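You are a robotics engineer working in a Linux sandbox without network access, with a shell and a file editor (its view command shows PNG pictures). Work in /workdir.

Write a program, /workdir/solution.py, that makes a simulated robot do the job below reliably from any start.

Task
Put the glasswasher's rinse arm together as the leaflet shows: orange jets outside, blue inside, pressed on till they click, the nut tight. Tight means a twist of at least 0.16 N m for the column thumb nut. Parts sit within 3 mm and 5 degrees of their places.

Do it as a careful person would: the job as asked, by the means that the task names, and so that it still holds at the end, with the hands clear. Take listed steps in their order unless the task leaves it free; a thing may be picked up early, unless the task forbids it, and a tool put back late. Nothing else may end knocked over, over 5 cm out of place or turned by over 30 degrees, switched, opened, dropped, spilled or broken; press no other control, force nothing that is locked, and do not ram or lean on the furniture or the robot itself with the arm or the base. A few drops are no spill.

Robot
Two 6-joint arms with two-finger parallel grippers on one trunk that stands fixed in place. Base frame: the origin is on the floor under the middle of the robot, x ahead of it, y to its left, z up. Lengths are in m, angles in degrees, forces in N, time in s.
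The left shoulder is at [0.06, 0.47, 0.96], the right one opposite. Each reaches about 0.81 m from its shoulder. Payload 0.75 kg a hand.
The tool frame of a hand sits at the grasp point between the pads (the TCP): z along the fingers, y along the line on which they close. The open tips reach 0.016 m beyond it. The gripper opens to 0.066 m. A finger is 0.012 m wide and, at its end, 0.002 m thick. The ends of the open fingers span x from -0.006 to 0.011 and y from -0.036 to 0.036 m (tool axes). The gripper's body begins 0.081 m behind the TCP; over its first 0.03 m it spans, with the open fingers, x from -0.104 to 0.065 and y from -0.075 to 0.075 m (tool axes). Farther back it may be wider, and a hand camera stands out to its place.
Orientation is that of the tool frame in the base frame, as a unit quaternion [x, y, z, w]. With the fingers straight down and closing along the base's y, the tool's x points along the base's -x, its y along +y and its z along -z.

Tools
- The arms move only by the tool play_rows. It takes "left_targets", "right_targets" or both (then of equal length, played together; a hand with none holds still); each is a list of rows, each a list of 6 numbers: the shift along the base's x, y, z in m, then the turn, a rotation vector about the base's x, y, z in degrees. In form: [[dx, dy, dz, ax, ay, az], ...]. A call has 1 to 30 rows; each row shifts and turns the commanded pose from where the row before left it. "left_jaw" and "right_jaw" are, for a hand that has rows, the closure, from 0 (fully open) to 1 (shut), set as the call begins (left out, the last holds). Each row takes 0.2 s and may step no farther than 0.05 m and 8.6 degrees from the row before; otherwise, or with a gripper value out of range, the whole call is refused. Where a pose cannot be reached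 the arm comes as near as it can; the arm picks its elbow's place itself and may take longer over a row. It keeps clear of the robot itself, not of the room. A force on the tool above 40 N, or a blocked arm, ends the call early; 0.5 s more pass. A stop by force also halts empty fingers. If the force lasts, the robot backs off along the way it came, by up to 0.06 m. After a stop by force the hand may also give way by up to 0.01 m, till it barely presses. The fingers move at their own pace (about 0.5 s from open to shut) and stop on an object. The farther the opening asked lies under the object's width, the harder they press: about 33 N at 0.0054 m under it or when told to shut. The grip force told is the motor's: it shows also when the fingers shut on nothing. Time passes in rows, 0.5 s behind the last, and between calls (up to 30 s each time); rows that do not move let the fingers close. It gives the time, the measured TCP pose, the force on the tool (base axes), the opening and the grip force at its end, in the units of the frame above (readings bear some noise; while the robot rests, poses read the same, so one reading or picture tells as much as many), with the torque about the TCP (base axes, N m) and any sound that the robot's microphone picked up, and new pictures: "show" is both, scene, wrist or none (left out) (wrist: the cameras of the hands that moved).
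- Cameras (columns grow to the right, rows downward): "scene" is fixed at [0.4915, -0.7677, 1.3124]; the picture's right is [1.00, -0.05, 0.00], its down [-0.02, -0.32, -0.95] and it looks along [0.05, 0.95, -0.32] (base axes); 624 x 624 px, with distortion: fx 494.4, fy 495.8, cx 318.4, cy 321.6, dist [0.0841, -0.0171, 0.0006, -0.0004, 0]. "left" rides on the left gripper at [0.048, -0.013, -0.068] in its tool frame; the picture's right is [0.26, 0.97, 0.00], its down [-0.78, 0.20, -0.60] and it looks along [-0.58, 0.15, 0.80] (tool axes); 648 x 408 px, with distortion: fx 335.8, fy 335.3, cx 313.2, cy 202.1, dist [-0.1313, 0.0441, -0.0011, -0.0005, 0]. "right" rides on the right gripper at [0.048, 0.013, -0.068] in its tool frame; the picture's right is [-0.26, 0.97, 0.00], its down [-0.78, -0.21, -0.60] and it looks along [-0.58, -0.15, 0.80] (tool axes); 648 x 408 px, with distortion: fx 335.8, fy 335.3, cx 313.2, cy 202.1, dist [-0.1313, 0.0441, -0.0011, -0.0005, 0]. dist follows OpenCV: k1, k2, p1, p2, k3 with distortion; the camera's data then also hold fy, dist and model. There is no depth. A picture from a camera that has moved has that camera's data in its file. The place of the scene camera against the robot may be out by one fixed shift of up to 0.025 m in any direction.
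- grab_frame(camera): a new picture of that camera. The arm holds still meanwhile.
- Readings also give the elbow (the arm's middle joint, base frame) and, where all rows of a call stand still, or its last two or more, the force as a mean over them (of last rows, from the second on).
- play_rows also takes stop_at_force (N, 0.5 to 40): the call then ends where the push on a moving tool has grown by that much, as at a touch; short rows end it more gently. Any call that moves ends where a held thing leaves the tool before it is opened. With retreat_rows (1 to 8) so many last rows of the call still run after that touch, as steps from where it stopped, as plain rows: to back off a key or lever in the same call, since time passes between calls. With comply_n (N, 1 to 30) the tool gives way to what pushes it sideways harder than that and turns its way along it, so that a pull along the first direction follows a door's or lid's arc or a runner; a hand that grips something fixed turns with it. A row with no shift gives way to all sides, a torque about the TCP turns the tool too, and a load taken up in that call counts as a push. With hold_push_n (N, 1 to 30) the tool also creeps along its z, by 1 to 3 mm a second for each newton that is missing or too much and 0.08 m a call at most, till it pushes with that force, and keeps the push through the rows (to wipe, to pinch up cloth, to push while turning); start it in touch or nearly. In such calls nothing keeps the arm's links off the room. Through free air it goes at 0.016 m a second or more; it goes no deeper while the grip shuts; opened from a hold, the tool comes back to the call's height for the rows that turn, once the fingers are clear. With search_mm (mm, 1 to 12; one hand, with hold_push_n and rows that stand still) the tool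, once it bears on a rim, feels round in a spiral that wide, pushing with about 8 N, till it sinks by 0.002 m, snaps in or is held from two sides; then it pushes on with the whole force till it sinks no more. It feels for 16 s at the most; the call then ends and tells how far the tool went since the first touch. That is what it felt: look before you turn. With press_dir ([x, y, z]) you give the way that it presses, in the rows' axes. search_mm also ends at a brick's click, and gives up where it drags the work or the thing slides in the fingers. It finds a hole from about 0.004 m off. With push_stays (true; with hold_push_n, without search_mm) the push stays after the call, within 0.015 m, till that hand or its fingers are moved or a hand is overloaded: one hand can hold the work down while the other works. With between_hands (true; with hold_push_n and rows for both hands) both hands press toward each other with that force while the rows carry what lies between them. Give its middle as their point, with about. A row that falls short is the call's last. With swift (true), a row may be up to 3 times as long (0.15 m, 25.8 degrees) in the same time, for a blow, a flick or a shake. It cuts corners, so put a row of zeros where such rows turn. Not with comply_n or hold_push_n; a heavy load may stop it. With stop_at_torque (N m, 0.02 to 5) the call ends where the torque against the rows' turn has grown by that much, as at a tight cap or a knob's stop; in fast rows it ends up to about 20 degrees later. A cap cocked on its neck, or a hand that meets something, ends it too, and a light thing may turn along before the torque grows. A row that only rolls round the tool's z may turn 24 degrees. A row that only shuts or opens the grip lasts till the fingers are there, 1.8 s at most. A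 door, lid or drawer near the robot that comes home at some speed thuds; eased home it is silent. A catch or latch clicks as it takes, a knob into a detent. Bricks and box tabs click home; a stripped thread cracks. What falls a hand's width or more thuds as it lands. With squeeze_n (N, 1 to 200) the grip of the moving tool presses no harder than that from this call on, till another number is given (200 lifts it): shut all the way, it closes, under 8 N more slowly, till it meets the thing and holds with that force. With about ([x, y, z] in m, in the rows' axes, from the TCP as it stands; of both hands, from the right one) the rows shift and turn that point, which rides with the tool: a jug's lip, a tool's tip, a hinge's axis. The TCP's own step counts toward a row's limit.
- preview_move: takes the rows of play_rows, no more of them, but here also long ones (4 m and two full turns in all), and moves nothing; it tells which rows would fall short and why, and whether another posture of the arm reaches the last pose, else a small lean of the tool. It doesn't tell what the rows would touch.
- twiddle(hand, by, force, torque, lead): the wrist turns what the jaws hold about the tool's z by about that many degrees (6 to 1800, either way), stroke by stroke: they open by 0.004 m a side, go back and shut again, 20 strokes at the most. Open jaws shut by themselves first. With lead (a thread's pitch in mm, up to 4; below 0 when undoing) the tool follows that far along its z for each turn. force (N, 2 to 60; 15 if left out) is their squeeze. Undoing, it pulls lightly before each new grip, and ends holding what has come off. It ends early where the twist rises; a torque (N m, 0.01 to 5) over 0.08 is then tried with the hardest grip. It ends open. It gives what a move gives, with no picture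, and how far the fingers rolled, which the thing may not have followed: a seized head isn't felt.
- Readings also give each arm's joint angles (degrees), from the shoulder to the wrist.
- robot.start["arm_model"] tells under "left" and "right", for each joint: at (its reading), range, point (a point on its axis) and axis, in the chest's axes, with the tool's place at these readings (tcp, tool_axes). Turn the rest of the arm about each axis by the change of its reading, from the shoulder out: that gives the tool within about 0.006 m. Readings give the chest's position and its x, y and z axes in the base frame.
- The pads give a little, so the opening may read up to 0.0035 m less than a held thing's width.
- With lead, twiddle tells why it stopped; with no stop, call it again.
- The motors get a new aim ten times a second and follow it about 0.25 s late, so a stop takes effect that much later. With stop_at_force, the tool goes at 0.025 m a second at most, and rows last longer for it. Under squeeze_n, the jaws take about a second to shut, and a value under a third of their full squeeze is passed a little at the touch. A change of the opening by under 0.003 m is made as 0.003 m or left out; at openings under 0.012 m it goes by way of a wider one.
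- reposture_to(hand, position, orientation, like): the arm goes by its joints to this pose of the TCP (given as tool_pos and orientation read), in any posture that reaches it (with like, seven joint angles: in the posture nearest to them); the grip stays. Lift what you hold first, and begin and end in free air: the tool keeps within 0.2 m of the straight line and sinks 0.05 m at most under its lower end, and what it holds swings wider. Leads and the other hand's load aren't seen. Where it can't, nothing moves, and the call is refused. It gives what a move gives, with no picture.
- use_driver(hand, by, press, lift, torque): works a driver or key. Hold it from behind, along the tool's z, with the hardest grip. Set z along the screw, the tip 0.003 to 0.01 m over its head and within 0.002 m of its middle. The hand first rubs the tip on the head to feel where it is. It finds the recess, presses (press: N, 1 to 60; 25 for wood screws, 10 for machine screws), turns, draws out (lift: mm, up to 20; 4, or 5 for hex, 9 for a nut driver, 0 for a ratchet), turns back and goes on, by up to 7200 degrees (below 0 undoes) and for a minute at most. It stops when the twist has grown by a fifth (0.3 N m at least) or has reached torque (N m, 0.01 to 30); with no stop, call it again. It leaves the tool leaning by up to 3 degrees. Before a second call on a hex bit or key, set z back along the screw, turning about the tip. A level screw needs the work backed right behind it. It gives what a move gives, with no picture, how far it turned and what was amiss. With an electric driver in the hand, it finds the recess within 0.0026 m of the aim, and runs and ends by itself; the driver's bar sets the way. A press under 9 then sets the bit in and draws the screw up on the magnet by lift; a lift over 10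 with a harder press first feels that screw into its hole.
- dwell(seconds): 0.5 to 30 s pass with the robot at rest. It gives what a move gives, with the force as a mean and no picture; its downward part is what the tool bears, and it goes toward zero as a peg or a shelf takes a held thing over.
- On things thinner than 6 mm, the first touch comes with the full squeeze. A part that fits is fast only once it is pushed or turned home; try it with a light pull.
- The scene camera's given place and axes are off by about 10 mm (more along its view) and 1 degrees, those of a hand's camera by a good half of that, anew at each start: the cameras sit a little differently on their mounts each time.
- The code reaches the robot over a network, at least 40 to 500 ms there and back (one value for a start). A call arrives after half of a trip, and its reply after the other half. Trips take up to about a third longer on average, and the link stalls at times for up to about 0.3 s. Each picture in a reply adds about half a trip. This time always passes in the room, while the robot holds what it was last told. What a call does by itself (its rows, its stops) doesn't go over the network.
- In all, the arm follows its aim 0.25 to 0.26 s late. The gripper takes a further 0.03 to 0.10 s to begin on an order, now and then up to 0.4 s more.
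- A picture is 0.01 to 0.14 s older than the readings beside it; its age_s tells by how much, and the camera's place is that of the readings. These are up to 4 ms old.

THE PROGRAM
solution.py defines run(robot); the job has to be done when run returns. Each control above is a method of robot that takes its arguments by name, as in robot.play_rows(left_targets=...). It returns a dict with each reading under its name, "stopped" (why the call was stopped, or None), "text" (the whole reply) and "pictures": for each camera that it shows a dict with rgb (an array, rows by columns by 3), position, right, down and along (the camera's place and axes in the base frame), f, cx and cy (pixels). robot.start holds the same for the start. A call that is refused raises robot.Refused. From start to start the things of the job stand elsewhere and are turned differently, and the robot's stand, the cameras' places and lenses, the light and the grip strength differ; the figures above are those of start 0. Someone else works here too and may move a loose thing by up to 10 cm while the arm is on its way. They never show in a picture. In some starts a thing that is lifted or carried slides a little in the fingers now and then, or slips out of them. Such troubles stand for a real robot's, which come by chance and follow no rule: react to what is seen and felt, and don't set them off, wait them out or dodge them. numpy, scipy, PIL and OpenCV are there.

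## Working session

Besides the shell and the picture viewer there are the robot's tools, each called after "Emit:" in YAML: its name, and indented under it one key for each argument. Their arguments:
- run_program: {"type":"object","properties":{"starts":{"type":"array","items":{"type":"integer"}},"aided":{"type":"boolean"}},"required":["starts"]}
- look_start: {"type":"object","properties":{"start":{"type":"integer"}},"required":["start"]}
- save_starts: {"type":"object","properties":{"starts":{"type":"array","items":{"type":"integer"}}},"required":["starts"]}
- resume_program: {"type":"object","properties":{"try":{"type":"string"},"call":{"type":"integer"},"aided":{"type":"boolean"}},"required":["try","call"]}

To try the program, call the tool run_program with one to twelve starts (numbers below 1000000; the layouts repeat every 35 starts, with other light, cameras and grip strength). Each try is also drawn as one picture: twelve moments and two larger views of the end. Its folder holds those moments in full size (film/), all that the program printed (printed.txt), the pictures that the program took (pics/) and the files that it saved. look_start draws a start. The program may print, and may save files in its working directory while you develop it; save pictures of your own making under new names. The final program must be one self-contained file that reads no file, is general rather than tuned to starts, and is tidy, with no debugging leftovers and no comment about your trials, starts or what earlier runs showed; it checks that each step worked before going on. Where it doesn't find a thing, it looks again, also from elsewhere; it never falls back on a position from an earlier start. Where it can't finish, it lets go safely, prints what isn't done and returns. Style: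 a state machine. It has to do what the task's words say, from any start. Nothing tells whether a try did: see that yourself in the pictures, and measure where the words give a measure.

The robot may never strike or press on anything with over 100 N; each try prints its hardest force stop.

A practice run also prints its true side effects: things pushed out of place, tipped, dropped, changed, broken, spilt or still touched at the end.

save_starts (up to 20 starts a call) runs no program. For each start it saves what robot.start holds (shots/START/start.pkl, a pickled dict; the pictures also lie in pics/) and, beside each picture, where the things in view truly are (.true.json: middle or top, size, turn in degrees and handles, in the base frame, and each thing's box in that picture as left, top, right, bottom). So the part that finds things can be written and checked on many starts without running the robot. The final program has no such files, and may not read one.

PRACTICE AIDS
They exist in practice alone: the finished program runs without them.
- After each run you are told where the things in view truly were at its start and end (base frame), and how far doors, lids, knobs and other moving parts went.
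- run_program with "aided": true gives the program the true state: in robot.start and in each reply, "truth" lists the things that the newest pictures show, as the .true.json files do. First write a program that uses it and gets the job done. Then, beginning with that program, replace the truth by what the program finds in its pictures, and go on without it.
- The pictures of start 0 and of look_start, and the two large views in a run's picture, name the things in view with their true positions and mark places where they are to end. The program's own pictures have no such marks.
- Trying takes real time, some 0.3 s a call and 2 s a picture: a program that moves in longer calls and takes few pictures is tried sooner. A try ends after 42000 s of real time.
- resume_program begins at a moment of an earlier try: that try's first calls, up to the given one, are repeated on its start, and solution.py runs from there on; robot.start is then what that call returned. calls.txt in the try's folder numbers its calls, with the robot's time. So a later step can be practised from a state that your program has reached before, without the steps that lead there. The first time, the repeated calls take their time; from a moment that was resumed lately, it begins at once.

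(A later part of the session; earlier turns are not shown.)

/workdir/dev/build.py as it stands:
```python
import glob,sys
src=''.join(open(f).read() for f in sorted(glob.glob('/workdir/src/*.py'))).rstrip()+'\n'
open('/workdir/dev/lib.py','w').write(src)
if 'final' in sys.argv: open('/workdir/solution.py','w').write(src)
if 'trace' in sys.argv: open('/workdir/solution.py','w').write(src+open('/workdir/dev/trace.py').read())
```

```bash
cd /workdir; cat src/80_moving.py src/85_seeing.py
```

```text
# ------------------------------------------------------------------ moving a hand

PARKS = {side: frame(attitude(0), [0.3, shoulder[1], 1.157]) for side, shoulder in SHOULDERS.items()}


class Setback(Exception):
    """A step didn't work out; the job goes on from a safe place."""


class Load:
    """A part in a hand: its pose in the tool frame as it was taken and as last seen, and the opening that holds it."""

    def __init__(self, part, hold, opening):
        self.part, self.taken, self.hold, self.opening = part, hold, hold, opening

    @property
    def points(self):
        skin = self.part.shape.skin
        return carry(self.hold, skin[::len(skin) // 150 + 1])


class Mover:
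    """The moves that the job is made of. Each raises Setback if it is stopped or the load slips out."""

    def __init__(self, rig):
        self.rig = rig
        self.scene = None

    def outcome(self, hand, done, look):
        if hand.load and hand.opening < hand.load.opening - 4 * MM:
            raise Setback(f'the {hand.load.part.name} slipped out of the {hand.side} hand')
        if not done:
            raise Setback(f"the {hand.side} hand's move ended early ({self.rig.reply.get('stopped') or 'out of reach'})")
        return self.rig.view(hand) if look else None

    def follow(self, hand, path, look=False, opening=None, free=True):
        done = self.rig.follow({hand: path}, free, openings=None if opening is None else {hand: opening},
                               rest=2 * look, look=look)
        return self.outcome(hand, done, look)

    def send(self, hand, commands, look=False, rest=1):
        return self.outcome(hand, self.rig.play({hand: commands}, rest=rest + look, look=look), look)

    def set_jaws(self, hand, opening, squeeze=200, look=False):
        done = self.rig.play({hand: []}, {hand: opening}, rest=3, look=look, squeeze_n=squeeze)
        return self.outcome(hand, done, look)

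    def glide(self, hand, tool, speed=0.06, look=False, free=True):
        """Moves the tool straight to a pose."""
        path = hand.path_straight(tool, speed=speed)
        if path is None:
            raise Setback(f'a pose is out of reach of the {hand.side} hand')
        return self.follow(hand, path, look, free=free)

    def travel(self, hand, goal, look=False, opening=None):
        """Takes a hand to joint readings by a free way, with the other hand parked."""
        if np.isnan(goal).any():
            raise Setback(f'a pose is out of reach of the {hand.side} hand')
        for other in self.rig.hands.values():
            if other is not hand:
                self.park(other)
        return self.take_route(hand, goal, look, opening)

    def park(self, hand):
        if np.linalg.norm((hand.pose - PARKS[hand.side])[:3, 3]) > 0.03:
            self.take_route(hand, hand.joints_for(PARKS[hand.side]))

    def take_route(self, hand, goal, look=False, opening=None):
        obstacles = self.scene.obstacles(hand.load and hand.load.part)
        corners = find_route(hand, goal, obstacles, max(hand.opening, opening or 0), hand.load and hand.load.points)
        if corners is None:
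            raise Setback(f'the {hand.side} hand has no free way')
        path = []
        for start, corner in zip([hand.q] + corners, corners):
            path += path[-1:] + hand.path_by_joints(corner, start)
        return self.follow(hand, path, look, opening)

    def settle(self, hand, tool, tolerance, point=(0, 0, 0), tries=4):
        """Corrects the command till a point of the tool is where it would be at the given pose."""
        goal = hand.joints_for(tool)
        for _ in range(tries):
            error = carry(hand.pose, point) - carry(tool, point)
            if np.isnan(goal).any() or (math.hypot(*error[:2]) < tolerance and abs(error[2]) < 2 * tolerance):
                break
            self.send(hand, [hand.command + 0.9 * (goal - hand.q)])

    def lower(self, hand, tool, heights, point):
        """Takes a point of the tool down through heights above its place at a pose, till it is held up.

        Returns the height that it has come to.
        """
        for height in heights:
            self.glide(hand, shifted(tool, UP * height), 0.025, free=False)
            reached = (carry(hand.pose, point) - carry(tool, point))[2]
            if reached > height + 4 * MM:
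                break
        return reached

    def pushing(self, hand, force, point=(0, 0, 0)):
        """What to add to the command for the soft arm to push with a force at a point of the tool."""
        return LAG_PER_TORQUE * (jacobian(hand.side, hand.q, point)[:3].T @ force)

    def relax(self, hand):
        """Takes the push off a hand that bears on something."""
        self.send(hand, [hand.q + hand.middle])

    def roll(self, hand, angle, look=False):
        """Turns the last joint alone, to an angle."""
        steps = max(1, math.ceil(abs(angle - hand.command[5]) / (22 * DEG)))
        angles = np.linspace(hand.command[5], angle, steps + 1)[1:]
        return self.send(hand, [np.r_[hand.command[:5], a] for a in angles], look)


# ------------------------------------------------------------------ keeping track of the parts

SURVEY = [((0.38, 0.42, 1.07, 20, -5, -10), (0.30, 0.04, 1.07, -30, -15, 15)),
          ((0.46, 0.34, 1.07, 50, -20, -15), (0.42, -0.04, 1.07, 0, 10, 15)),
          ((0.46, 0.22, 1.07, 80, -5, -15), (0.42, -0.20, 1.10, -40, 0, 5)),
          ((0.52, 0.28, 1.10, -20, 10, 5), (0.46, -0.16, 1.07, 60, -5, -15)),
          ((0.38, 0.32, 1.10, -10, -15, -15), (0.34, -0.14, 1.07, 60, -10, 0)),
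          ((0.46, 0.28, 1.10, -90, -20, 15), (0.36, -0.26, 1.07, 100, -20, -5)),
          ((0.38, 0.08, 1.07, -70, 10, 5), (0.52, -0.32, 1.07, 50, -10, -5)),
          ((0.38, 0.14, 1.07, -10, -15, -5), (0.36, -0.30, 1.07, 20, -10, 15))]
CLOSE, WIDE = 0.16, 0.25


def plain(shape, pose):
    """The pose without a round part's turn about its own axis, and with a washer's upper face up."""
    if shape is ARM:
        return pose
    axis = pose[:3, 2] * (-1 if GRIPS[shape].flips and pose[2, 2] < 0 else 1)
    return frame(lying(angle_between(axis, UP), heading(axis)), pose[:3, 3])


def middle_of(part):
    return carry(part.pose, UP * (0.016 if part.shape in (ARM, COLUMN) else 0))


def colour_share(part, pose, views):
    """How much of a part's place in the pictures has its colour."""
    masks = [(part.shape.draw(np.zeros_like(view.hidden), pose, view) > 0) & (view.hidden == 0) for view in views]
    return sum(np.isin(v.colours[m], part.colours).sum() for v, m in zip(views, masks)) / (sum(map(np.sum, masks)) + 1)


def convincing(part, fit):
    return fit is not None and fit.score > SURE[part.shape] and colour_share(part, fit.pose, fit.views) > 0.3


def find_again(part, views, scene):
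    """Brings a loose part's pose up to date, looking where it was and then wherever the views reach."""
    others, fit = scene.things(part), None
    if part.pose is not None:
        guess = slide(part.shape, part.pose, views, 12 * MM, others)[0]
        fit = rested_fit(part.shape, guess, views, scene.board, others)
        if part.shape in (JET, NUT) or not convincing(part, fit):
            rival = recognise(part.shape, guess[:3, 3], heading(guess[:3, 0]), views, scene.board, others)
            fit = rival if rival and rival.score > fit.score + 0.02 else fit
    if not convincing(part, fit):
        fit = next(iter(search(part.shape, part.colours, views, scene.board, others)), None)
    if convincing(part, fit):
        part.pose = plain(part.shape, fit.pose)
    return convincing(part, fit)


def fit_from_near(part, view, scene):
    """The fit of a loose part just ahead of the fingers."""
    others = scene.things(part)
    leaning = abs(math.sin(2 * tilt_of(part.pose))) > 0.05
    free = freedom(3 * MM, 3 * DEG * leaning, 8 * DEG, 2.5 * MM)
    guesses = [slide(part.shape, shifted(part.pose, UP * z * MM), [view], 9 * MM, others) for z in (-3, 0, 3)]
    return Fit(part.shape, max(guesses, key=lambda guess: guess[1])[0], free, [view], others, (6, 4, 3, 3))


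def fit_in_hand(load, view):
    """Brings the pose of a held part up to date; it may have slid or turned between the pads."""
    shape, axes = load.part.shape, view.tool[:3, :3]
    free = np.kron(np.eye(2), axes) * [1.5 * MM, 0.4 * MM, 1.5 * MM, 0.7 * DEG, 2.5 * DEG, 0.7 * DEG]
    taken = view.tool @ load.taken
    fit = Fit(shape, taken, free, [view], reaches=(6, 4, 3, 3))
    guesses = [slide(shape, nudged(taken, np.r_[0, 0, 0, axes[:, 1] * a * DEG]), [view], 9 * MM, plane=axes.T[::2])
               for a in (0, -10, 10, -20, 20, -35, 35)]
    slid = Fit(shape, max(guesses, key=lambda guess: guess[1])[0], 2 * free, [view], reaches=(6, 4, 3, 3))
    if slid.score > fit.score + 0.1:
        fit, load.taken = slid, inverse(view.tool) @ slid.pose
    load.hold = inverse(view.tool) @ fit.pose
    load.part.pose = fit.pose
    return fit


def fit_column(view, scene):
    """Brings the place of the upright column up to date, by its stud above all."""
    column, others = scene.column, scene.things(scene.column)
    guess = slide(COLUMN, column.pose, [view], 10 * MM, others)[0]
    fit = Fit(COLUMN, guess, freedom(3 * MM, 0.5 * DEG, rise=1.5 * MM), [view], others, (6, 4, 3, 3))
    if fit.score > 0.4:
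        column.pose = frame(None, carry(fit.pose, UP * STUD_TOP) - UP * STUD_TOP)
        scene.restack()
    return fit.score > 0.4


def fit_arm(view, scene):
    """Brings the pose of the mounted arm up to date: it spins and rocks on the column."""
    arm = scene.arm
    others = scene.things(arm, *(part for part in scene.parts if part.mounted and part.shape is JET))
    centre = scene.on_column(ARM)[:3, 3]
    fit = None
    for turns in (np.arange(-6, 7, 2), np.arange(-88, 91, 4)):
        yaws = heading(arm.pose[:3, 0]) + np.radians(turns)
        guesses = [slide(ARM, frame(rot_z(yaw), centre), [view], 4 * MM, others) for yaw in yaws]
        guess = max(guesses, key=lambda guess: guess[1])[0]
        free = freedom(2 * MM, 2.5 * DEG, 2 * DEG, 1 * MM)
        fit = Fit(ARM, guess, free, [view], others, (8, 6, 4, 3, 3))
        if fit.score > 0.45:
            arm.pose = fit.pose
            for part in scene.parts:
                if part.mounted and part.shape is JET:
                    part.pose = scene.on_arm(part.spigot)
            return True
    return False


def seen_in_place(part, view, scene):
    """Whether a view shows a mounted part where it belongs."""
    others = scene.things(part)
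    guess = slide(part.shape, part.pose, [view], 3 * MM, others)[0]
    fit = Fit(part.shape, guess, freedom(1.5 * MM, 2 * DEG, rise=2 * MM), [view], others, (5, 3, 3))
    return fit.score > 0.45 and colour_share(part, fit.pose, [view]) > 0.3
```

```bash
cd /workdir; cat src/90_job.py
```

```text
# ------------------------------------------------------------------ the job

PECKS = np.array([(0, 0, 0), (0, 0, 0), (1.3, 0, 0), (-1.3, 0, 0), (0, 1.3, 0), (0, -1.3, 0)]) * MM
ARM_PLAY = 3 * DEG
PRESS_POINT = np.array([3.4, 0, 15.7]) * MM
TIGHT_TWIST = 0.26
MOST_SETBACKS = 8


def aligned(tool, hold, axis, place):
    """The tool's pose, turned as little as need be, that has the held part at a place and along an axis."""
    axes = turn_onto((tool @ hold)[:3, 2], axis) @ tool[:3, :3]
    return frame(axes, place - axes @ hold[:3, 3])


def squared(shape, hold):
    """A part's pose in the tool frame, once the closing pads have brought it to the middle and squared it up."""
    axis = hold[:3, 2]
    axes = turn_onto(axis, axis * ([0, 1, 0] if abs(axis[1]) > 0.7 else [1, 0, 1])) @ hold[:3, :3]
    middle = UP * 0.016 * (shape is ARM)
    hold = frame(axes, carry(hold, middle) * [1, 0, 1] - axes @ middle)
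    return hold @ FLIP if GRIPS[shape].flips and hold[2, 2] > 0 else hold


def fit_to_mount(load):
    """Whether a part is held so that it can go onto its seat, the fingertips staying clear of what is under it."""
    shape, hold = load.part.shape, load.hold
    tips = carry(inverse(hold), np.vstack(both_fingers(FINGER_TIP, load.opening)))
    if shape is NUT and abs(hold[0, 3]) > 2.2 * MM:
        return False
    return bool(GRIPS[shape].mountable(hold, (4 if shape is NUT else 8) * DEG)) and tips[:, 2].min() > shape.low - 2 * MM


class Job(Mover):
    """The state machine. Each state is a method that returns the next state, or None at the end."""

    def __init__(self, robot):
        super().__init__(Rig(robot))
        self.hands = list(self.rig.hands.values())
        self.part = self.hand = self.planner = self.choice = None
        self.surveys = self.inspections = 0

    # ---- getting to know the place

    def survey(self):
        """Both cameras look over the board; their pictures calibrate the arms and show where the parts lie."""
        self.surveys += 1
        if self.surveys > 3:
            return self.finish
        views = []
        for hand in self.hands:
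            self.rig.take_command(hand)
        for pair in SURVEY:
            tools = [frame(attitude(*np.radians(p[3:])), p[:3] + UP * 0.01 * (self.surveys - 1)) for p in pair]
            goals = {hand: hand.joints_for(tool) for hand, tool in zip(self.hands, tools)}
            paths = {hand: hand.path_by_joints(q) for hand, q in goals.items() if not np.isnan(q).any()}
            if paths and self.rig.follow(paths, rest=2, look=True):
                views += [self.rig.view(hand) for hand in paths]
        misfit, matches = calibrate(self.hands, views) if len(views) >= 12 else (math.inf, 0)
        board = Board.find(views) if misfit < 2.5 and matches > 100 else None
        if board is None:
            for hand in self.hands:
                hand.set_errors(np.zeros(15))
            return self.survey
        scene = self.scene = Scene(self.hands, board)
        for part in sorted(scene.parts, key=lambda part: -part.shape.radius * (part.shape is not NUT)):
            find_again(part, views, scene)
        scene.lay_ground(clutter_heights(views, board, scene.things()))
        return self.choose

    def choose(self):
        """Turns to the next part in the leaflet's order; of two jets alike, to the easier one."""
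        scene = self.scene
        todo = [part for part in scene.parts if not part.done]
        if not todo:
            return self.inspect
        alike = [part for part in todo if part.name == todo[0].name and part.pose is not None and not part.mounted]
        self.part = todo[0]
        if len(alike) > 1 and not self.part.mounted:
            self.part = min(alike, key=lambda part: scene.planner(part).pick(part.pose, roughly=True).cost)
        if self.part.mounted:
            return self.verify
        if self.part.pose is None:
            return self.seek
        return self.stand_column if self.part is scene.column else self.look_closely

    def look_at(self, point, distance, earlier=(), hands=None, near=None, opening=FULL_OPENING):
        obstacles = self.scene.obstacles()
        hand, q = look_pose(hands or self.hands, obstacles, point, distance, [view.eye for view in earlier], near)
        if hand is None:
            hand, q = look_pose(self.hands, obstacles, point, distance + 0.05, [view.eye for view in earlier])
        if hand is None:
            return []
        self.hand = hand
        return [self.travel(hand, q, look=True, opening=opening)]

    def seek(self):
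        """Looks for a part that isn't where it was: round that place first, then all over the board and beside it."""
        part, scene = self.part, self.scene
        sweep = carry(scene.board.pose, [(x, y, 0) for x in (-0.28, -0.14, 0, 0.14, 0.3) for y in (-0.12, 0.06)])
        if part.pose is not None:
            last = part.pose[:3, 3] * [1, 1, 0] + UP * BOARD
            sweep = [last, last, last] + sorted(sweep, key=lambda point: np.linalg.norm(point - last))
        part.pose, views = None, []
        for point in sweep:
            views += self.look_at(point, WIDE, views)
            if views and find_again(part, views[-4:], scene):
                return self.choose
        raise Setback(f'the {part.name} is nowhere to be seen')

    def look_closely(self):
        part, scene = self.part, self.scene
        choice = scene.planner(part, roughly=True).pick(part.pose, roughly=True)
        near = choice.hand.joints_for(hover_over(choice.tool)) if np.isfinite(choice.cost) else None
        views = self.look_at(middle_of(part), CLOSE, hands=None if near is None else [choice.hand], near=near)
        if not (views and find_again(part, views, scene)):
            views += self.look_at(middle_of(part), CLOSE + 0.03, views)
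            if not (views and find_again(part, views, scene)):
                return self.seek
        return self.pick

    # ---- taking and carrying

    def grasp(self, choice):
        """Closes the fingers on the current part; False if it isn't as expected from near."""
        part, hand = self.part, choice.hand
        self.hand = hand
        view = self.travel(hand, hand.joints_for(hover_over(choice.tool)), look=True, opening=choice.opening)
        fit = fit_from_near(part, view, self.scene)
        if fit.score < 0.45:
            return False
        tool = fit.pose @ inverse(part.pose) @ choice.tool
        part.pose = fit.pose
        point = choice.hold[:3, 3] * (part.shape not in (ARM, COLUMN))
        self.glide(hand, shifted(tool, UP * 9 * MM))
        self.settle(hand, shifted(tool, UP * 9 * MM), 1.5 * MM, point)
        self.glide(hand, tool, 0.025, free=False)
        self.settle(hand, tool, 0.8 * MM, point, 3)
        hold = inverse(hand.pose) @ part.pose
        self.set_jaws(hand, 0)
        if abs(hand.opening - choice.width + 1.2 * MM) > 2.2 * MM:
            raise Setback(f'the fingers missed the {part.name}')
        if part.shape is not COLUMN:
            hand.load = Load(part, squared(part.shape, hold), hand.opening)
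        return True

    def release(self, opening, rise):
        """Lets go and draws the hand up; returns its view from there."""
        hand = self.hand
        hand.load = None
        self.set_jaws(hand, opening)
        path = hand.path_straight(shifted(hand.pose, UP * rise)) or hand.path_by_joints(lifted(hand.q, rise / 0.4))
        return self.follow(hand, path, look=True)

    def stand_column(self):
        """The column is too heavy to lift. If it overhangs the board or stands too far off, it is slid."""
        column, scene = self.part, self.scene
        views = self.look_at(middle_of(column), CLOSE + 0.04, hands=self.hands[:1])
        if not (views and find_again(column, views, scene)):
            return self.seek
        shift = (scene.best_stand() - column.pose[:3, 3]) * [1, 1, 0]
        if np.linalg.norm(shift) < 12 * MM or column.moves >= 2:
            column.pose = frame(None, column.pose[:3, 3])
            column.done = True
            return self.choose
        choice = plan_slide(self.hands, scene.obstacles(column), column.pose, shift)
        if not np.isfinite(choice.cost) or not self.grasp(choice):
            column.moves += 1
            raise Setback('the column could not be gripped')
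        hand, boss = self.hand, UP * 0.028
        stand = frame(None, (column.pose[:3, 3] + shift) * [1, 1, 0] + UP * BOARD)
        goal = shifted(hand.pose, carry(stand, boss) - carry(column.pose, boss))
        column.moves += 1
        self.glide(hand, goal, 0.03, free=False)
        self.settle(hand, goal, 4 * MM, tries=3)
        self.relax(hand)
        column.pose = shifted(stand, (hand.pose - goal)[:3, 3] * [1, 1, 0])
        self.release(FULL_OPENING, 0.06)
        return self.stand_column

    def pick(self):
        part = self.part
        self.planner = self.scene.planner(part)
        choice = self.planner.pick(part.pose)
        if not np.isfinite(choice.cost):
            raise Setback(f'no hand can take the {part.name} where it lies')
        if not self.grasp(choice):
            raise Setback(f'the {part.name} is not where it was')
        hand = self.hand
        self.glide(hand, shifted(hand.pose, UP * 10 * MM))
        fit_in_hand(hand.load, self.glide(hand, hover_over(choice.tool), look=True))
        return self.carry

    def carry(self):
        """Decides, by how the part lies in the hand, whether it goes onto its seat or is laid down first."""
        part, load = self.part, self.hand.load
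        self.choice = self.planner.place(self.hand, load.hold, load.opening + 1.2 * MM, fit_to_mount(load))
        if self.choice is None or not np.isfinite(self.choice.cost):
            raise Setback(f'there is no place to bring the {part.name}')
        if self.choice.seat is None:
            return self.lay_down
        return {JET: self.set_jet, NUT: self.set_nut}.get(part.shape, self.thread_on)

    def lay_down(self):
        part, hand, choice = self.part, self.hand, self.choice
        stage, load = choice.tool @ choice.hold, hand.load
        fit_in_hand(load, self.travel(hand, hand.joints_for(hover_over(choice.tool)), look=True))
        tool = aligned(choice.tool, load.hold, stage[:3, 2], stage[:3, 3])
        self.glide(hand, shifted(tool, UP * 9 * MM))
        self.lower(hand, tool, (3 * MM, -1.5 * MM), load.hold[:3, 3])
        part.pose = plain(part.shape, self.scene.board.rest(part.shape, hand.pose @ load.hold))
        self.release(choice.opening + 4 * MM, 0.035)
        part.moves += 1
        if part.moves > 3:
            raise Setback(f'the {part.name} keeps lying awkwardly')
        return self.look_closely

    def look_over_seat(self, tool, seat):
        """Holds the part beside and above its seat and brings both up to date; False if the hold won't do any more."""
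        hand = self.hand
        view = self.travel(hand, hand.joints_for(seat.lookout(hand, tool, self.part.shape)), look=True)
        fit_in_hand(hand.load, view)
        if not (fit_arm if self.part.shape is JET else fit_column)(view, self.scene):
            raise Setback(f'the seat of the {self.part.name} is not where it was')
        return fit_to_mount(hand.load) and angle_between((tool @ hand.load.hold)[:3, 2], UP) < 12 * DEG

    # ---- mounting

    def thread_on(self):
        """Slides the ring, the arm or the collar down the column."""
        part, hand, choice = self.part, self.hand, self.choice
        if not self.look_over_seat(choice.tool, choice.seat):
            return self.carry
        hold, slide = hand.load.hold, choice.seat.slide
        point = hold[:3, 3]
        tool = aligned(choice.tool, hold, UP, self.scene.on_column(part.shape)[:3, 3])
        self.glide(hand, shifted(tool, UP * (slide + 7 * MM)))
        self.settle(hand, shifted(tool, UP * (slide + 7 * MM)), 1 * MM, point)
        height = self.lower(hand, tool, np.r_[np.arange(slide - 7 * MM, 3 * MM, -8 * MM), -1 * MM], point)
        if height > slide - 16 * MM:
            self.glide(hand, shifted(tool, UP * (slide + 10 * MM)), free=False)
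            raise Setback(f'the {part.name} caught on the stud')
        self.relax(hand)
        part.pose, part.mounted = hand.pose @ hold, True
        self.scene.restack()
        return functools.partial(self.verify, self.release(choice.opening, 0.045))

    def set_jet(self):
        """Puts a jet over its spigot and presses it on."""
        part, hand, scene, choice = self.part, self.hand, self.scene, self.choice
        x, tool, seat = choice.seat.spigot, choice.tool, choice.seat
        for peck in PECKS:
            if not self.look_over_seat(tool, seat):
                return self.carry
            hold, place = hand.load.hold, scene.on_arm(x)[:3, 3]
            point, outward = hold[:3, 3], unit((place - scene.arm.pose[:3, 3]) * [1, 1, 0])
            if np.linalg.norm((place - carry(tool, point))[:2]) > 12 * MM:
                return self.carry
            tool = aligned(tool, hold, UP + outward * 0.6 * ARM_PLAY, place + peck)
            sunk = scene.on_column(ARM)[2, 3] + SEAT_HEIGHTS[JET] - abs(x) * ARM_PLAY - place[2]
            above = shifted(tool, UP * (seat.slide + 5 * MM))
            self.glide(hand, shifted(above, UP * 6 * MM))
            self.glide(hand, above, 0.025)
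            self.settle(hand, above, 0.6 * MM, point)
            heights = np.arange(seat.slide - 3 * MM, sunk - 8 * MM, -4 * MM)
            if self.lower(hand, tool, heights, point) < sunk + 5 * MM:
                part.spigot, part.mounted = x, True
                part.clicked = self.press(point, outward)
                scene.restack()
                return functools.partial(self.verify, self.release(choice.opening, 0.03))
            self.glide(hand, shifted(above, UP * 6 * MM), free=False)
        raise Setback(f'the {part.name} would not go over its spigot')

    def press(self, point, outward):
        """Presses ever harder on the jet till it clicks. Far out the push leans inward, lest the column tip."""
        hand, clicks = self.hand, self.rig.clicks
        outer = abs(self.part.spigot) > 0.1
        start, top = hand.q + hand.middle + hand.sense * LAG_HALF_BAND, None
        for force in range(9, 31, 3):
            push = -force * UP - outward * outer * 0.6 * max(0, force - 10)
            self.send(hand, [start + self.pushing(hand, push, point)], rest=2)
            height = carry(hand.pose, point)[2]
            top = height if top is None else top
            if self.rig.clicks > clicks or height < top - 7 * MM:
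                break
        self.send(hand, [start])
        self.relax(hand)
        return self.rig.clicks > clicks

    def press_home(self):
        """Presses with shut fingertips on a jet that sits on its spigot but has not clicked."""
        part, scene = self.part, self.scene
        tip = carry(part.pose, UP * JET.high)
        choice = plan_touch(self.hands, scene.obstacles(part), tip, PRESS_POINT)
        if not np.isfinite(choice.cost):
            raise Setback(f'no hand can press on the {part.name}')
        hand = self.hand = choice.hand
        view = self.travel(hand, hand.joints_for(hover_over(choice.tool)), look=True, opening=0.04)
        if not fit_arm(view, scene):
            raise Setback('the rinse arm is not where it was')
        tool = shifted(choice.tool, carry(part.pose, UP * JET.high) - tip)
        self.set_jaws(hand, 0)
        self.glide(hand, shifted(tool, UP * 7 * MM))
        self.settle(hand, shifted(tool, UP * 7 * MM), 1 * MM, PRESS_POINT)
        self.lower(hand, tool, np.arange(0, -21, -4) * MM, PRESS_POINT)
        part.clicked = self.press(PRESS_POINT, unit((tip - scene.arm.pose[:3, 3]) * [1, 1, 0]))
        self.glide(hand, hover_over(tool), free=False)
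        if not part.clicked:
            raise Setback(f'the {part.name} has not clicked')
        return self.verify

    def set_nut(self):
        """Sets the nut on the stud and gives it its first turn before letting go."""
        part, hand, choice = self.part, self.hand, self.choice
        for peck in PECKS:
            if not self.look_over_seat(choice.tool, choice.seat):
                return self.carry
            point, slide = hand.load.hold[:3, 3], choice.seat.slide
            axes = attitude(heading(-choice.tool[:3, 0]))
            tool = frame(axes, self.scene.on_column(NUT)[:3, 3] + 0.8 * peck - axes @ point)
            above = shifted(tool, UP * (slide + 4 * MM))
            self.glide(hand, shifted(above, UP * 6 * MM))
            self.glide(hand, above, 0.025)
            self.settle(hand, above, 0.5 * MM, point)
            if self.lower(hand, tool, np.array([2, -2, -5]) * MM, point) < 2.5 * MM:
                self.roll(hand, STROKE[1])
                self.relax(hand)
                before = hand.pose
                self.glide(hand, shifted(before, UP * 6 * MM), 0.025, free=False)
                if hand.pose[2, 3] < before[2, 3] + 3 * MM:
                    self.relax(hand)
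                    part.pose, part.mounted = plain(NUT, hand.pose @ hand.load.hold), True
                    part.turned = STROKE[1] - STROKE[0]
                    hand.load = None
                    return self.screw_nut
            self.glide(hand, shifted(above, UP * 8 * MM), free=False)
        raise Setback('the thumb nut would not start on its thread')

    def regrip_nut(self, squeeze, push):
        """Opens, rolls back and grips the nut anew from straight above; returns the command without the push."""
        nut, hand = self.part, self.hand
        self.set_jaws(hand, 0.043)
        view = self.roll(hand, STROKE[0], look=True)
        fit = Fit(NUT, nut.pose, freedom(1.5 * MM, rise=1.5 * MM), [view], reaches=(8, 5, 3, 3))
        if fit.score < 0.4:
            raise Setback('the thumb nut is not where it was')
        nut.pose = fit.pose
        self.settle(hand, frame(attitude(heading(-hand.pose[:3, 0])), nut.pose[:3, 3] + UP * 5 * MM), 0.8 * MM)
        self.set_jaws(hand, 0, squeeze)
        if abs(hand.opening - 0.0286) > 2.5 * MM:
            raise Setback('the fingers missed the thumb nut')
        free = hand.command.copy()
        self.send(hand, [free + self.pushing(hand, -push * UP)])
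        return free

    def screw_nut(self):
        """Runs the nut down stroke by stroke; near its seat in short turns, till the twist says that it is tight."""
        nut, hand = self.part, self.hand
        idle, rising = [], False
        while not nut.clicked:
            travel = nut.turned / (2 * math.pi) * THREAD_PITCH
            if travel > NUT_TRAVEL + 5 * MM:
                nut.turned = 0
                raise Setback('the thumb nut does not come tight')
            far = travel < NUT_TRAVEL - 4 * MM
            free = self.regrip_nut(*((15, 4) if far else (200, 10)))
            start = hand.q[5]
            while hand.command[5] < STROKE[1] - DEG and not nut.clicked:
                self.roll(hand, min(STROKE[1], hand.command[5] + (110 if far else 7 if rising else 20) * DEG))
                twist = -hand.torques[5] - min(np.median(idle + [0.05]), 0.12)
                if twist > 0.75 * TIGHT_TWIST:
                    self.send(hand, [])
                    twist = (twist - hand.torques[5] - min(np.median(idle + [0.05]), 0.12)) / 2
                rising |= twist > 0.08 and not far
                idle += [] if rising else [-hand.torques[5]]
                nut.clicked = twist > TIGHT_TWIST
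            nut.turned += hand.q[5] - start
            nut.pose = shifted(nut.pose, -UP * THREAD_PITCH * (hand.q[5] - start) / (2 * math.pi))
            self.send(hand, [np.r_[free[:5], hand.q[5]]])
        return functools.partial(self.verify, self.release(0.05, 0.04))

    # ---- checking

    def verify(self, view=None):
        """Makes sure that the part is on its seat; takes it as loose again if it isn't seen there from two sides."""
        part, scene = self.part, self.scene
        views = [view] if view else []
        for attempt in range(3):
            if attempt or not views:
                views += self.look_at(middle_of(part), CLOSE, views)
            if not views:
                continue
            if part.shape in (ARM, JET) and not fit_arm(views[-1], scene):
                continue
            if part.shape is ARM or seen_in_place(part, views[-1], scene):
                if part.shape in (JET, NUT) and not part.clicked:
                    return self.press_home if part.shape is JET else self.reach_nut
                part.done = True
                return self.choose
        part.mounted = part.clicked = False
        raise Setback(f'the {part.name} is not on its seat')

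    def reach_nut(self):
        """Comes back over a nut that is on its thread but not yet tight."""
        nut = self.part
        tools = np.array([frame(attitude(yaw), nut.pose[:3, 3] + UP * 0.04) for yaw in TURNS])
        options = [(hand, q) for hand in self.hands for q in hand.joints_for(tools) if not np.isnan(q).any()]
        if not options:
            raise Setback('no hand can turn the thumb nut')
        hand, q = min(options, key=lambda option: abs(option[1][5] - STROKE[0]) + posture_costs(option[1]))
        self.hand = hand
        fit_column(self.travel(hand, q, look=True, opening=0.05), self.scene)
        self.glide(hand, frame(hand.pose_at(q)[:3, :3], nut.pose[:3, 3] + UP * 7 * MM), 0.04)
        return self.screw_nut

    def inspect(self):
        """A last look at the whole: whatever is missing from it is taken up again."""
        scene = self.scene
        self.inspections += 1
        doubted = [part for part in scene.parts if part.shape in (JET, NUT)]
        for view in self.look_at(middle_of(scene.arm), WIDE):
            if fit_arm(view, scene):
                doubted = [part for part in doubted if not seen_in_place(part, view, scene)]
        if not doubted or self.inspections > 2:
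            return self.finish
        for part in doubted:
            part.done = False
        return self.choose

    def recover(self, setback):
        """Gets the hand into free air and goes on from what is then known, or gives up on a part that keeps failing."""
        print(f'Setback: {setback}.')
        part, hand = self.part, self.hand
        part.setbacks += 1
        if hand is not None:
            if hand.load and (hand.opening < hand.load.opening - 4 * MM or part.mounted):
                part.pose = hand.pose @ hand.load.hold
                hand.load = None
            if not hand.load:
                self.rig.play({hand: []}, {hand: min(FULL_OPENING, hand.opening + 0.012)}, rest=2, squeeze_n=200)
            rise = max(0.015, 1.02 - hand.pose[2, 3]) + (0.02 if hand.load else 0)
            path = hand.path_straight(shifted(hand.pose, UP * rise)) or hand.path_by_joints(lifted(hand.q, rise / 0.4))
            self.rig.follow({hand: path}, free=False)
            self.rig.take_command(hand)
            if hand.load:
                return self.put_aside if part.setbacks % 2 == 0 or part.setbacks >= MOST_SETBACKS else self.carry
        if part.pose is not None and not part.mounted and part.shape is not COLUMN:
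            part.pose = plain(part.shape, self.scene.board.rest(part.shape, part.pose))
        return self.finish if part.setbacks >= MOST_SETBACKS else self.choose

    def put_aside(self):
        """Lays the load down, so that the hand is free to look."""
        load = self.hand.load
        self.choice = self.planner.place(self.hand, load.hold, load.opening + 1.2 * MM, may_mount=False)
        if self.choice is None or not np.isfinite(self.choice.cost) or self.part.setbacks > MOST_SETBACKS + 1:
            return self.finish
        return self.lay_down

    def finish(self):
        """Takes both hands clear and says what isn't done."""
        if self.scene is None:
            print('Not done: the parts board was not found, so nothing is put together.')
            return None
        for hand in self.hands:
            try:
                self.park(hand)
            except Setback as setback:
                print(f'Not parked: {setback}.')
        missing = [part.name for part in self.scene.parts if not part.done]
        print('Not done: ' + ', '.join(missing) + '.' if missing else 'The rinse arm is put together.')
        return None


def run(robot):
    job = Job(robot)
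    state = job.survey
    while state is not None:
        try:
            state = state()
        except Setback as setback:
            state = functools.partial(job.recover, setback)
```

```bash
cd /workdir; cat src/60_finding.py; cat /tmp/plan.log | tail -40
```

```text
# ------------------------------------------------------------------ finding things

CELL = 2 * MM
XS, YS = np.arange(0.1, 0.96, CELL), np.arange(-0.6, 0.76, CELL)
BOARD_SIZE = np.array([0.58, 0.255])
BOARD_SHAPE = Shape(Bar([(-290, -127.5), (290, -127.5), (290, 127.5), (-290, 127.5)], -0.5, 0))
PEG = Shape(Turned([(0, 0), (4, 0), (4, 7), (0, 7)]))
PEGS = np.array([[-0.125, -0.068, 0], [0.125, -0.068, 0]])


def cells_of(points):
    """Row and column of the level grid under each point."""
    return (np.clip(np.round((points[..., 0] - XS[0]) / CELL), 0, len(XS) - 1).astype(int),
            np.clip(np.round((points[..., 1] - YS[0]) / CELL), 0, len(YS) - 1).astype(int))


def covered(view, things, margin=2):
    """Mask of the pixels that the fingers or these things (shape, pose) take up."""
    mask = np.zeros_like(view.hidden)
    for shape, pose in things:
        if (pose[:3, 3] - view.eye) @ view.camera[:3, 2] > 0:
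            shape.draw(mask, pose, view)
    return view.hidden | cv2.dilate(mask, np.ones((2 * margin + 1,) * 2))


def evidence(views, colours, height, others=(), stride=1):
    """Per cell of the level grid, the share of the views that show one of these colours there.

    On the finest grid, which is for small parts, only what differs from its surroundings counts.
    """
    xs, ys = XS[::stride], YS[::stride]
    votes, looks = np.zeros((2, len(xs), len(ys)), np.float32)
    for view in views:
        uv, seen = top_down(view, xs, ys, height)
        shown = sample(np.isin(view.colours, colours).astype(np.float32), uv)
        if stride == 1:
            rgb = sample(view.rgb, uv)
            shown *= np.clip(cv2.absdiff(rgb, cv2.medianBlur(rgb, 29)).max(2) / np.float32(25) - 0.6, 0, 1)
        steep = 1 / (1 + ((xs[:, None] - view.eye[0]) ** 2 + (ys - view.eye[1]) ** 2) / (view.eye[2] - height) ** 2)
        weight = steep * (seen & (steep > 0.12) & (sample(covered(view, others), uv) == 0))
        votes += weight * shown
        looks += weight
    return votes / (looks + 0.05)


def standing_out(shown, size, margin, angles=(0.0,), stride=1, count=5):
    """Where a patch of this size (a diameter, or length and width) most stands out: score, place and angle."""
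    reach = round((np.max(size) / 2 + margin) * 1.1 / (CELL * stride))
    x, y = np.mgrid[-reach:reach + 1, -reach:reach + 1] * CELL * stride
    scores = []
    for a in angles:
        along, across = x * math.cos(a) + y * math.sin(a), y * math.cos(a) - x * math.sin(a)
        beyond = np.hypot(x, y) - size / 2 if np.isscalar(size) else \
            np.maximum(np.abs(along) - size[0] / 2, np.abs(across) - size[1] / 2)
        inner, outer = beyond <= 0, (beyond > 0) & (beyond < margin)
        scores.append(cv2.filter2D(shown, -1, (inner / inner.sum() - outer / outer.sum()).astype(np.float32)))
    best = np.max(scores, 0)
    rows, columns = np.nonzero((best == cv2.dilate(best, np.ones((9, 9)))) & (best > 0.1))
    peaks = sorted(zip(best[rows, columns], rows, columns), reverse=True)[:count]
    return [(score, np.array([XS[i * stride], YS[j * stride], BOARD]), angles[np.argmax([s[i, j] for s in scores])])
            for score, i, j in peaks]


def best_views(views, shape, pose, count):
    """The views that show most of a thing, from near."""
    def worth(view):
        uv = view.project(carry(pose, shape.skin[::7]))
        shown = np.mean(view.inside(uv) & (sample(view.hidden, uv) == 0))
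        return shown ** 2 / np.linalg.norm(view.eye - pose[:3, 3])
    ranked = sorted(views, key=worth, reverse=True)[:count]
    return [view for view in ranked if worth(view) > 0.35 * worth(ranked[0]) > 0]


class Board:
    """The green board on the top: the ground that the parts lie on."""

    def __init__(self, pose):
        self.pose = pose

    @classmethod
    def find(cls, views):
        shown = evidence(views, (GREEN,), BOARD, stride=3)
        for score, place, angle in standing_out(shown, BOARD_SIZE, 0.03, np.radians(np.arange(-130, -49, 2.5)), 3, 1):
            if score > 0.5:
                guess = frame(rot_z(angle), place)
                return cls(Fit(BOARD_SHAPE, guess, freedom(0.005, turn=0.03, rise=0), views, reaches=(10, 6, 4)).pose)
        return None

    def beyond(self, points):
        """How far outside the board's edge the points lie; below zero on it."""
        return (np.abs(carry(inverse(self.pose), points)[..., :2]) - BOARD_SIZE / 2).max(-1)

    def rest(self, shape, pose, eye=None):
        """The pose, moved up or down (or along the line of sight) till the shape rests on the board or the top."""
        way = UP if eye is None else (eye - pose[:3, 3]) / max(eye[2] - pose[2, 3], 0.03)
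        for _ in range(3):
            skin = carry(pose, shape.skin)
            ground = BOARD - np.clip((self.beyond(skin) + 2 * MM) / (3 * MM), 0, 1) * BOARD_THICKNESS
            pose = shifted(pose, way * (ground - skin[:, 2]).max())
        return pose


def lying(tilt, toward):
    return rot_z(toward) @ rot_y(tilt)


def tilt_of(pose):
    return angle_between(pose[:3, 2], UP)


def rested_fit(shape, guess, views, board, others):
    """Fits a thing that lies on the ground, preferring to have it flat, unless the pictures show it leaning."""
    free = Fit(shape, guess, freedom(4 * MM, 12 * DEG, 12 * DEG, 3 * MM), views, others, (8, 5, 4, 3))
    if shape in (ARM, COLUMN):
        axes = turn_onto(free.pose[:3, 2], UP) @ free.pose[:3, :3]
    else:
        axes = lying(round(tilt_of(free.pose) / (90 * DEG)) * 90 * DEG, heading(free.pose[:3, 2]))
    guess = board.rest(shape, frame(axes, free.pose[:3, 3]), views[0].eye)
    flat = Fit(shape, guess, freedom(3 * MM, 0, 8 * DEG, 1.5 * MM), views, others, (5, 3, 3))
    guess = board.rest(shape, free.pose, views[0].eye)
    leaning = Fit(shape, guess, freedom(3 * MM, 5 * DEG, 5 * DEG, 2 * MM), views, others, (4, 3, 3))
    at_edge = np.ptp(np.sign(board.beyond(carry(leaning.pose, 1.15 * shape.skin)))) > 0
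    leaning.score -= 0.04 if at_edge else 0.15
    return max(flat, leaning, key=lambda fit: fit.score)


def recognise(shape, place, angle, views, board, others):
    """The best fit of a shape near a place, out of all the ways it may lie."""
    tilts = {ARM: (), COLUMN: (10,), RING: (30, 60, 90), COLLAR: (30, 60, 90)}.get(shape, (30, 60, 90, 120, 150))
    ways = [rot_z(angle)] + [lying(t * DEG, a * DEG) for t in tilts for a in range(0, 360, 30)]
    ways += [lying(math.pi, 0)] if shape in (NUT, JET) else []
    views = best_views(views, shape, frame(ways[0], place), 4)
    if not views:
        return None
    guesses = [slide(shape, board.rest(shape, frame(way, place)), views[:3], 10 * MM, others) for way in ways]
    guesses = [guesses[0]] + sorted(guesses[1:], key=lambda g: -g[1])[:4]
    return max((rested_fit(shape, guess, views, board, others) for guess, _ in guesses), key=lambda fit: fit.score)


# How each kind of part stands out from above: size of its patch, margin round it, height, angles to try, stride.
PATCHES = {COLUMN: (0.124, 0.02, 0.922, (0.0,), 2), ARM: ((0.28, 0.028), 0.014, 0.926, np.radians(range(0, 180, 4)), 2),
           RING: (0.032, 0.012, 0.918, (0.0,), 1), NUT: (0.028, 0.012, 0.918, (0.0,), 1),
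           COLLAR: (0.026, 0.012, 0.915, (0.0,), 1), JET: (0.019, 0.012, 0.915, (0.0,), 1)}
LOOK_ALIKE = {RING: NUT, NUT: RING}
SURE = {COLUMN: 0.5, ARM: 0.55, RING: 0.66, COLLAR: 0.64, JET: 0.62, NUT: 0.62}


def search(shape, colours, views, board, others=(), wanted=1):
    """Fits of the things of this shape and colour that the views show on or near the board, the likeliest first."""
    size, margin, height, angles, stride = PATCHES[shape]
    shown = evidence(views, colours, height, others, stride)
    peaks = [peak for peak in standing_out(shown, size, margin, angles, stride, 30) if board.beyond(peak[1]) < 0.18]
    found = []
    for _, place, angle in sorted(peaks, key=lambda p: max(0, 2 * board.beyond(p[1])) - p[0])[:wanted + 5]:
        fit = recognise(shape, place, angle, views, board, others)
        if fit is None or fit.score < 0.75 * SURE[shape] or any(np.linalg.norm((f.pose - fit.pose)[:3, 3]) < 0.012 for f in found):
            continue
        rival = shape in LOOK_ALIKE and recognise(LOOK_ALIKE[shape], place, angle, views, board, others)
        if not rival or rival.score < fit.score:
            found.append(fit)
        if sum(fit.score > SURE[shape] for fit in found) >= wanted:
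            break
    return sorted(found, key=lambda fit: -fit.score)[:wanted]


def clutter_heights(views, board, things):
    """How high other things may stand round the board: behind it, and wherever the views show no bare top."""
    cells = np.stack([*np.meshgrid(XS, YS, indexing='ij'), np.zeros((len(XS), len(YS)))], -1)
    behind = carry(inverse(board.pose), cells)[..., 1] - BOARD_SIZE[1] / 2
    bare = np.kron(evidence(views, (WOOD, ORANGE, PALE), TABLE, stride=2), np.ones((2, 2)))[:len(XS), :len(YS)]
    taken = (bare < 0.4) & (board.beyond(cells) > 0.012) & (behind > -BOARD_SIZE[1] - 0.06)
    heights = np.minimum(1.3 * CELL * cv2.distanceTransform(taken.astype(np.uint8), cv2.DIST_L2, 3), 0.11)
    heights = np.maximum(heights, np.interp(behind, [0.036, 0.04, 0.08, 0.15, 0.16], [0, 0.065, 0.105, 0.105, 0.25]))
    own = np.zeros(heights.shape, np.float32)
    for shape, pose in things:
        stamp(own, shape.chunks, pose)
        heights[np.linalg.norm((cells - pose[:3, 3])[..., :2], axis=-1) < 0.06] *= 0.3
    return np.where(cv2.dilate(own, np.ones((21, 21))) > 0, TABLE, TABLE + heights).astype(np.float32)


def stamp(heights, chunks, pose):
    """Raises a map of heights to the top of each chunk, over the chunk's outline."""
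    for chunk in chunks:
        points = carry(pose, chunk)
        cells = np.stack(cells_of(points)[::-1], -1).astype(np.int32)
        low, high = cells.min(0), cells.max(0) + 1
        patch = heights[low[1]:high[1], low[0]:high[0]]
        inside = cv2.fillConvexPoly(np.zeros(patch.shape, np.uint8), cv2.convexHull(cells - low), 1)
        np.maximum(patch, inside * points[:, 2].max(), out=patch)


2 8s re3 drag 0 in88 ring:L-7(1) arm:L15(3)@60 blue:L-45(5) blue:R-52n(18) oran:L-52(10) oran:R90(34)>[47,-12]L-45 coll:R15(31)>[37,-8]L-30 nut:R-23(39)>[32,12]L-0n
3 8s re2 drag 0 in87 ring:L-0(1) arm:L15(2)@75 blue:R-52n(11) blue:L-180e(43)>[37,28]L-45 oran:R-52(5) oran:L-52(7) coll:L-15(1) nut:R-15(33)>[31,8]L-0
4 9s re4 drag 0 in65 ring:L-0(1) arm:L-23(5)@30 blue:R82(31)>[42,-4]R-52 blue:L82(30)>[51,28]L-52 oran:L-52(6) oran:L-52n(22) coll:L23(5) nut:R-7(56)>[42,-4]L23>[42,24]L-0
5 6s re1 drag 11 in77 ring:L-0(1) arm:L-23(4)@60 blue:R-52(5) blue:L-52n(12) oran:R-52(7) oran:L-52(6) coll:R38(9) nut:R23(33)>[31,11]L-0
6 8s re3 drag 50 in56 ring:L-7(2) arm:L30n(12)@45 blue:L-52(6) blue:R-68(33)>[38,-9]L-38 oran:L-52(4) oran:L-45(5) coll:R15(31)>[42,-5]L23 nut:R45(44)>[32,19]L-0
```

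```bash
cd /workdir; pkill -f tplan.py; rm -f STOP; python dev/build.py trace
```

```text
(no output)
```

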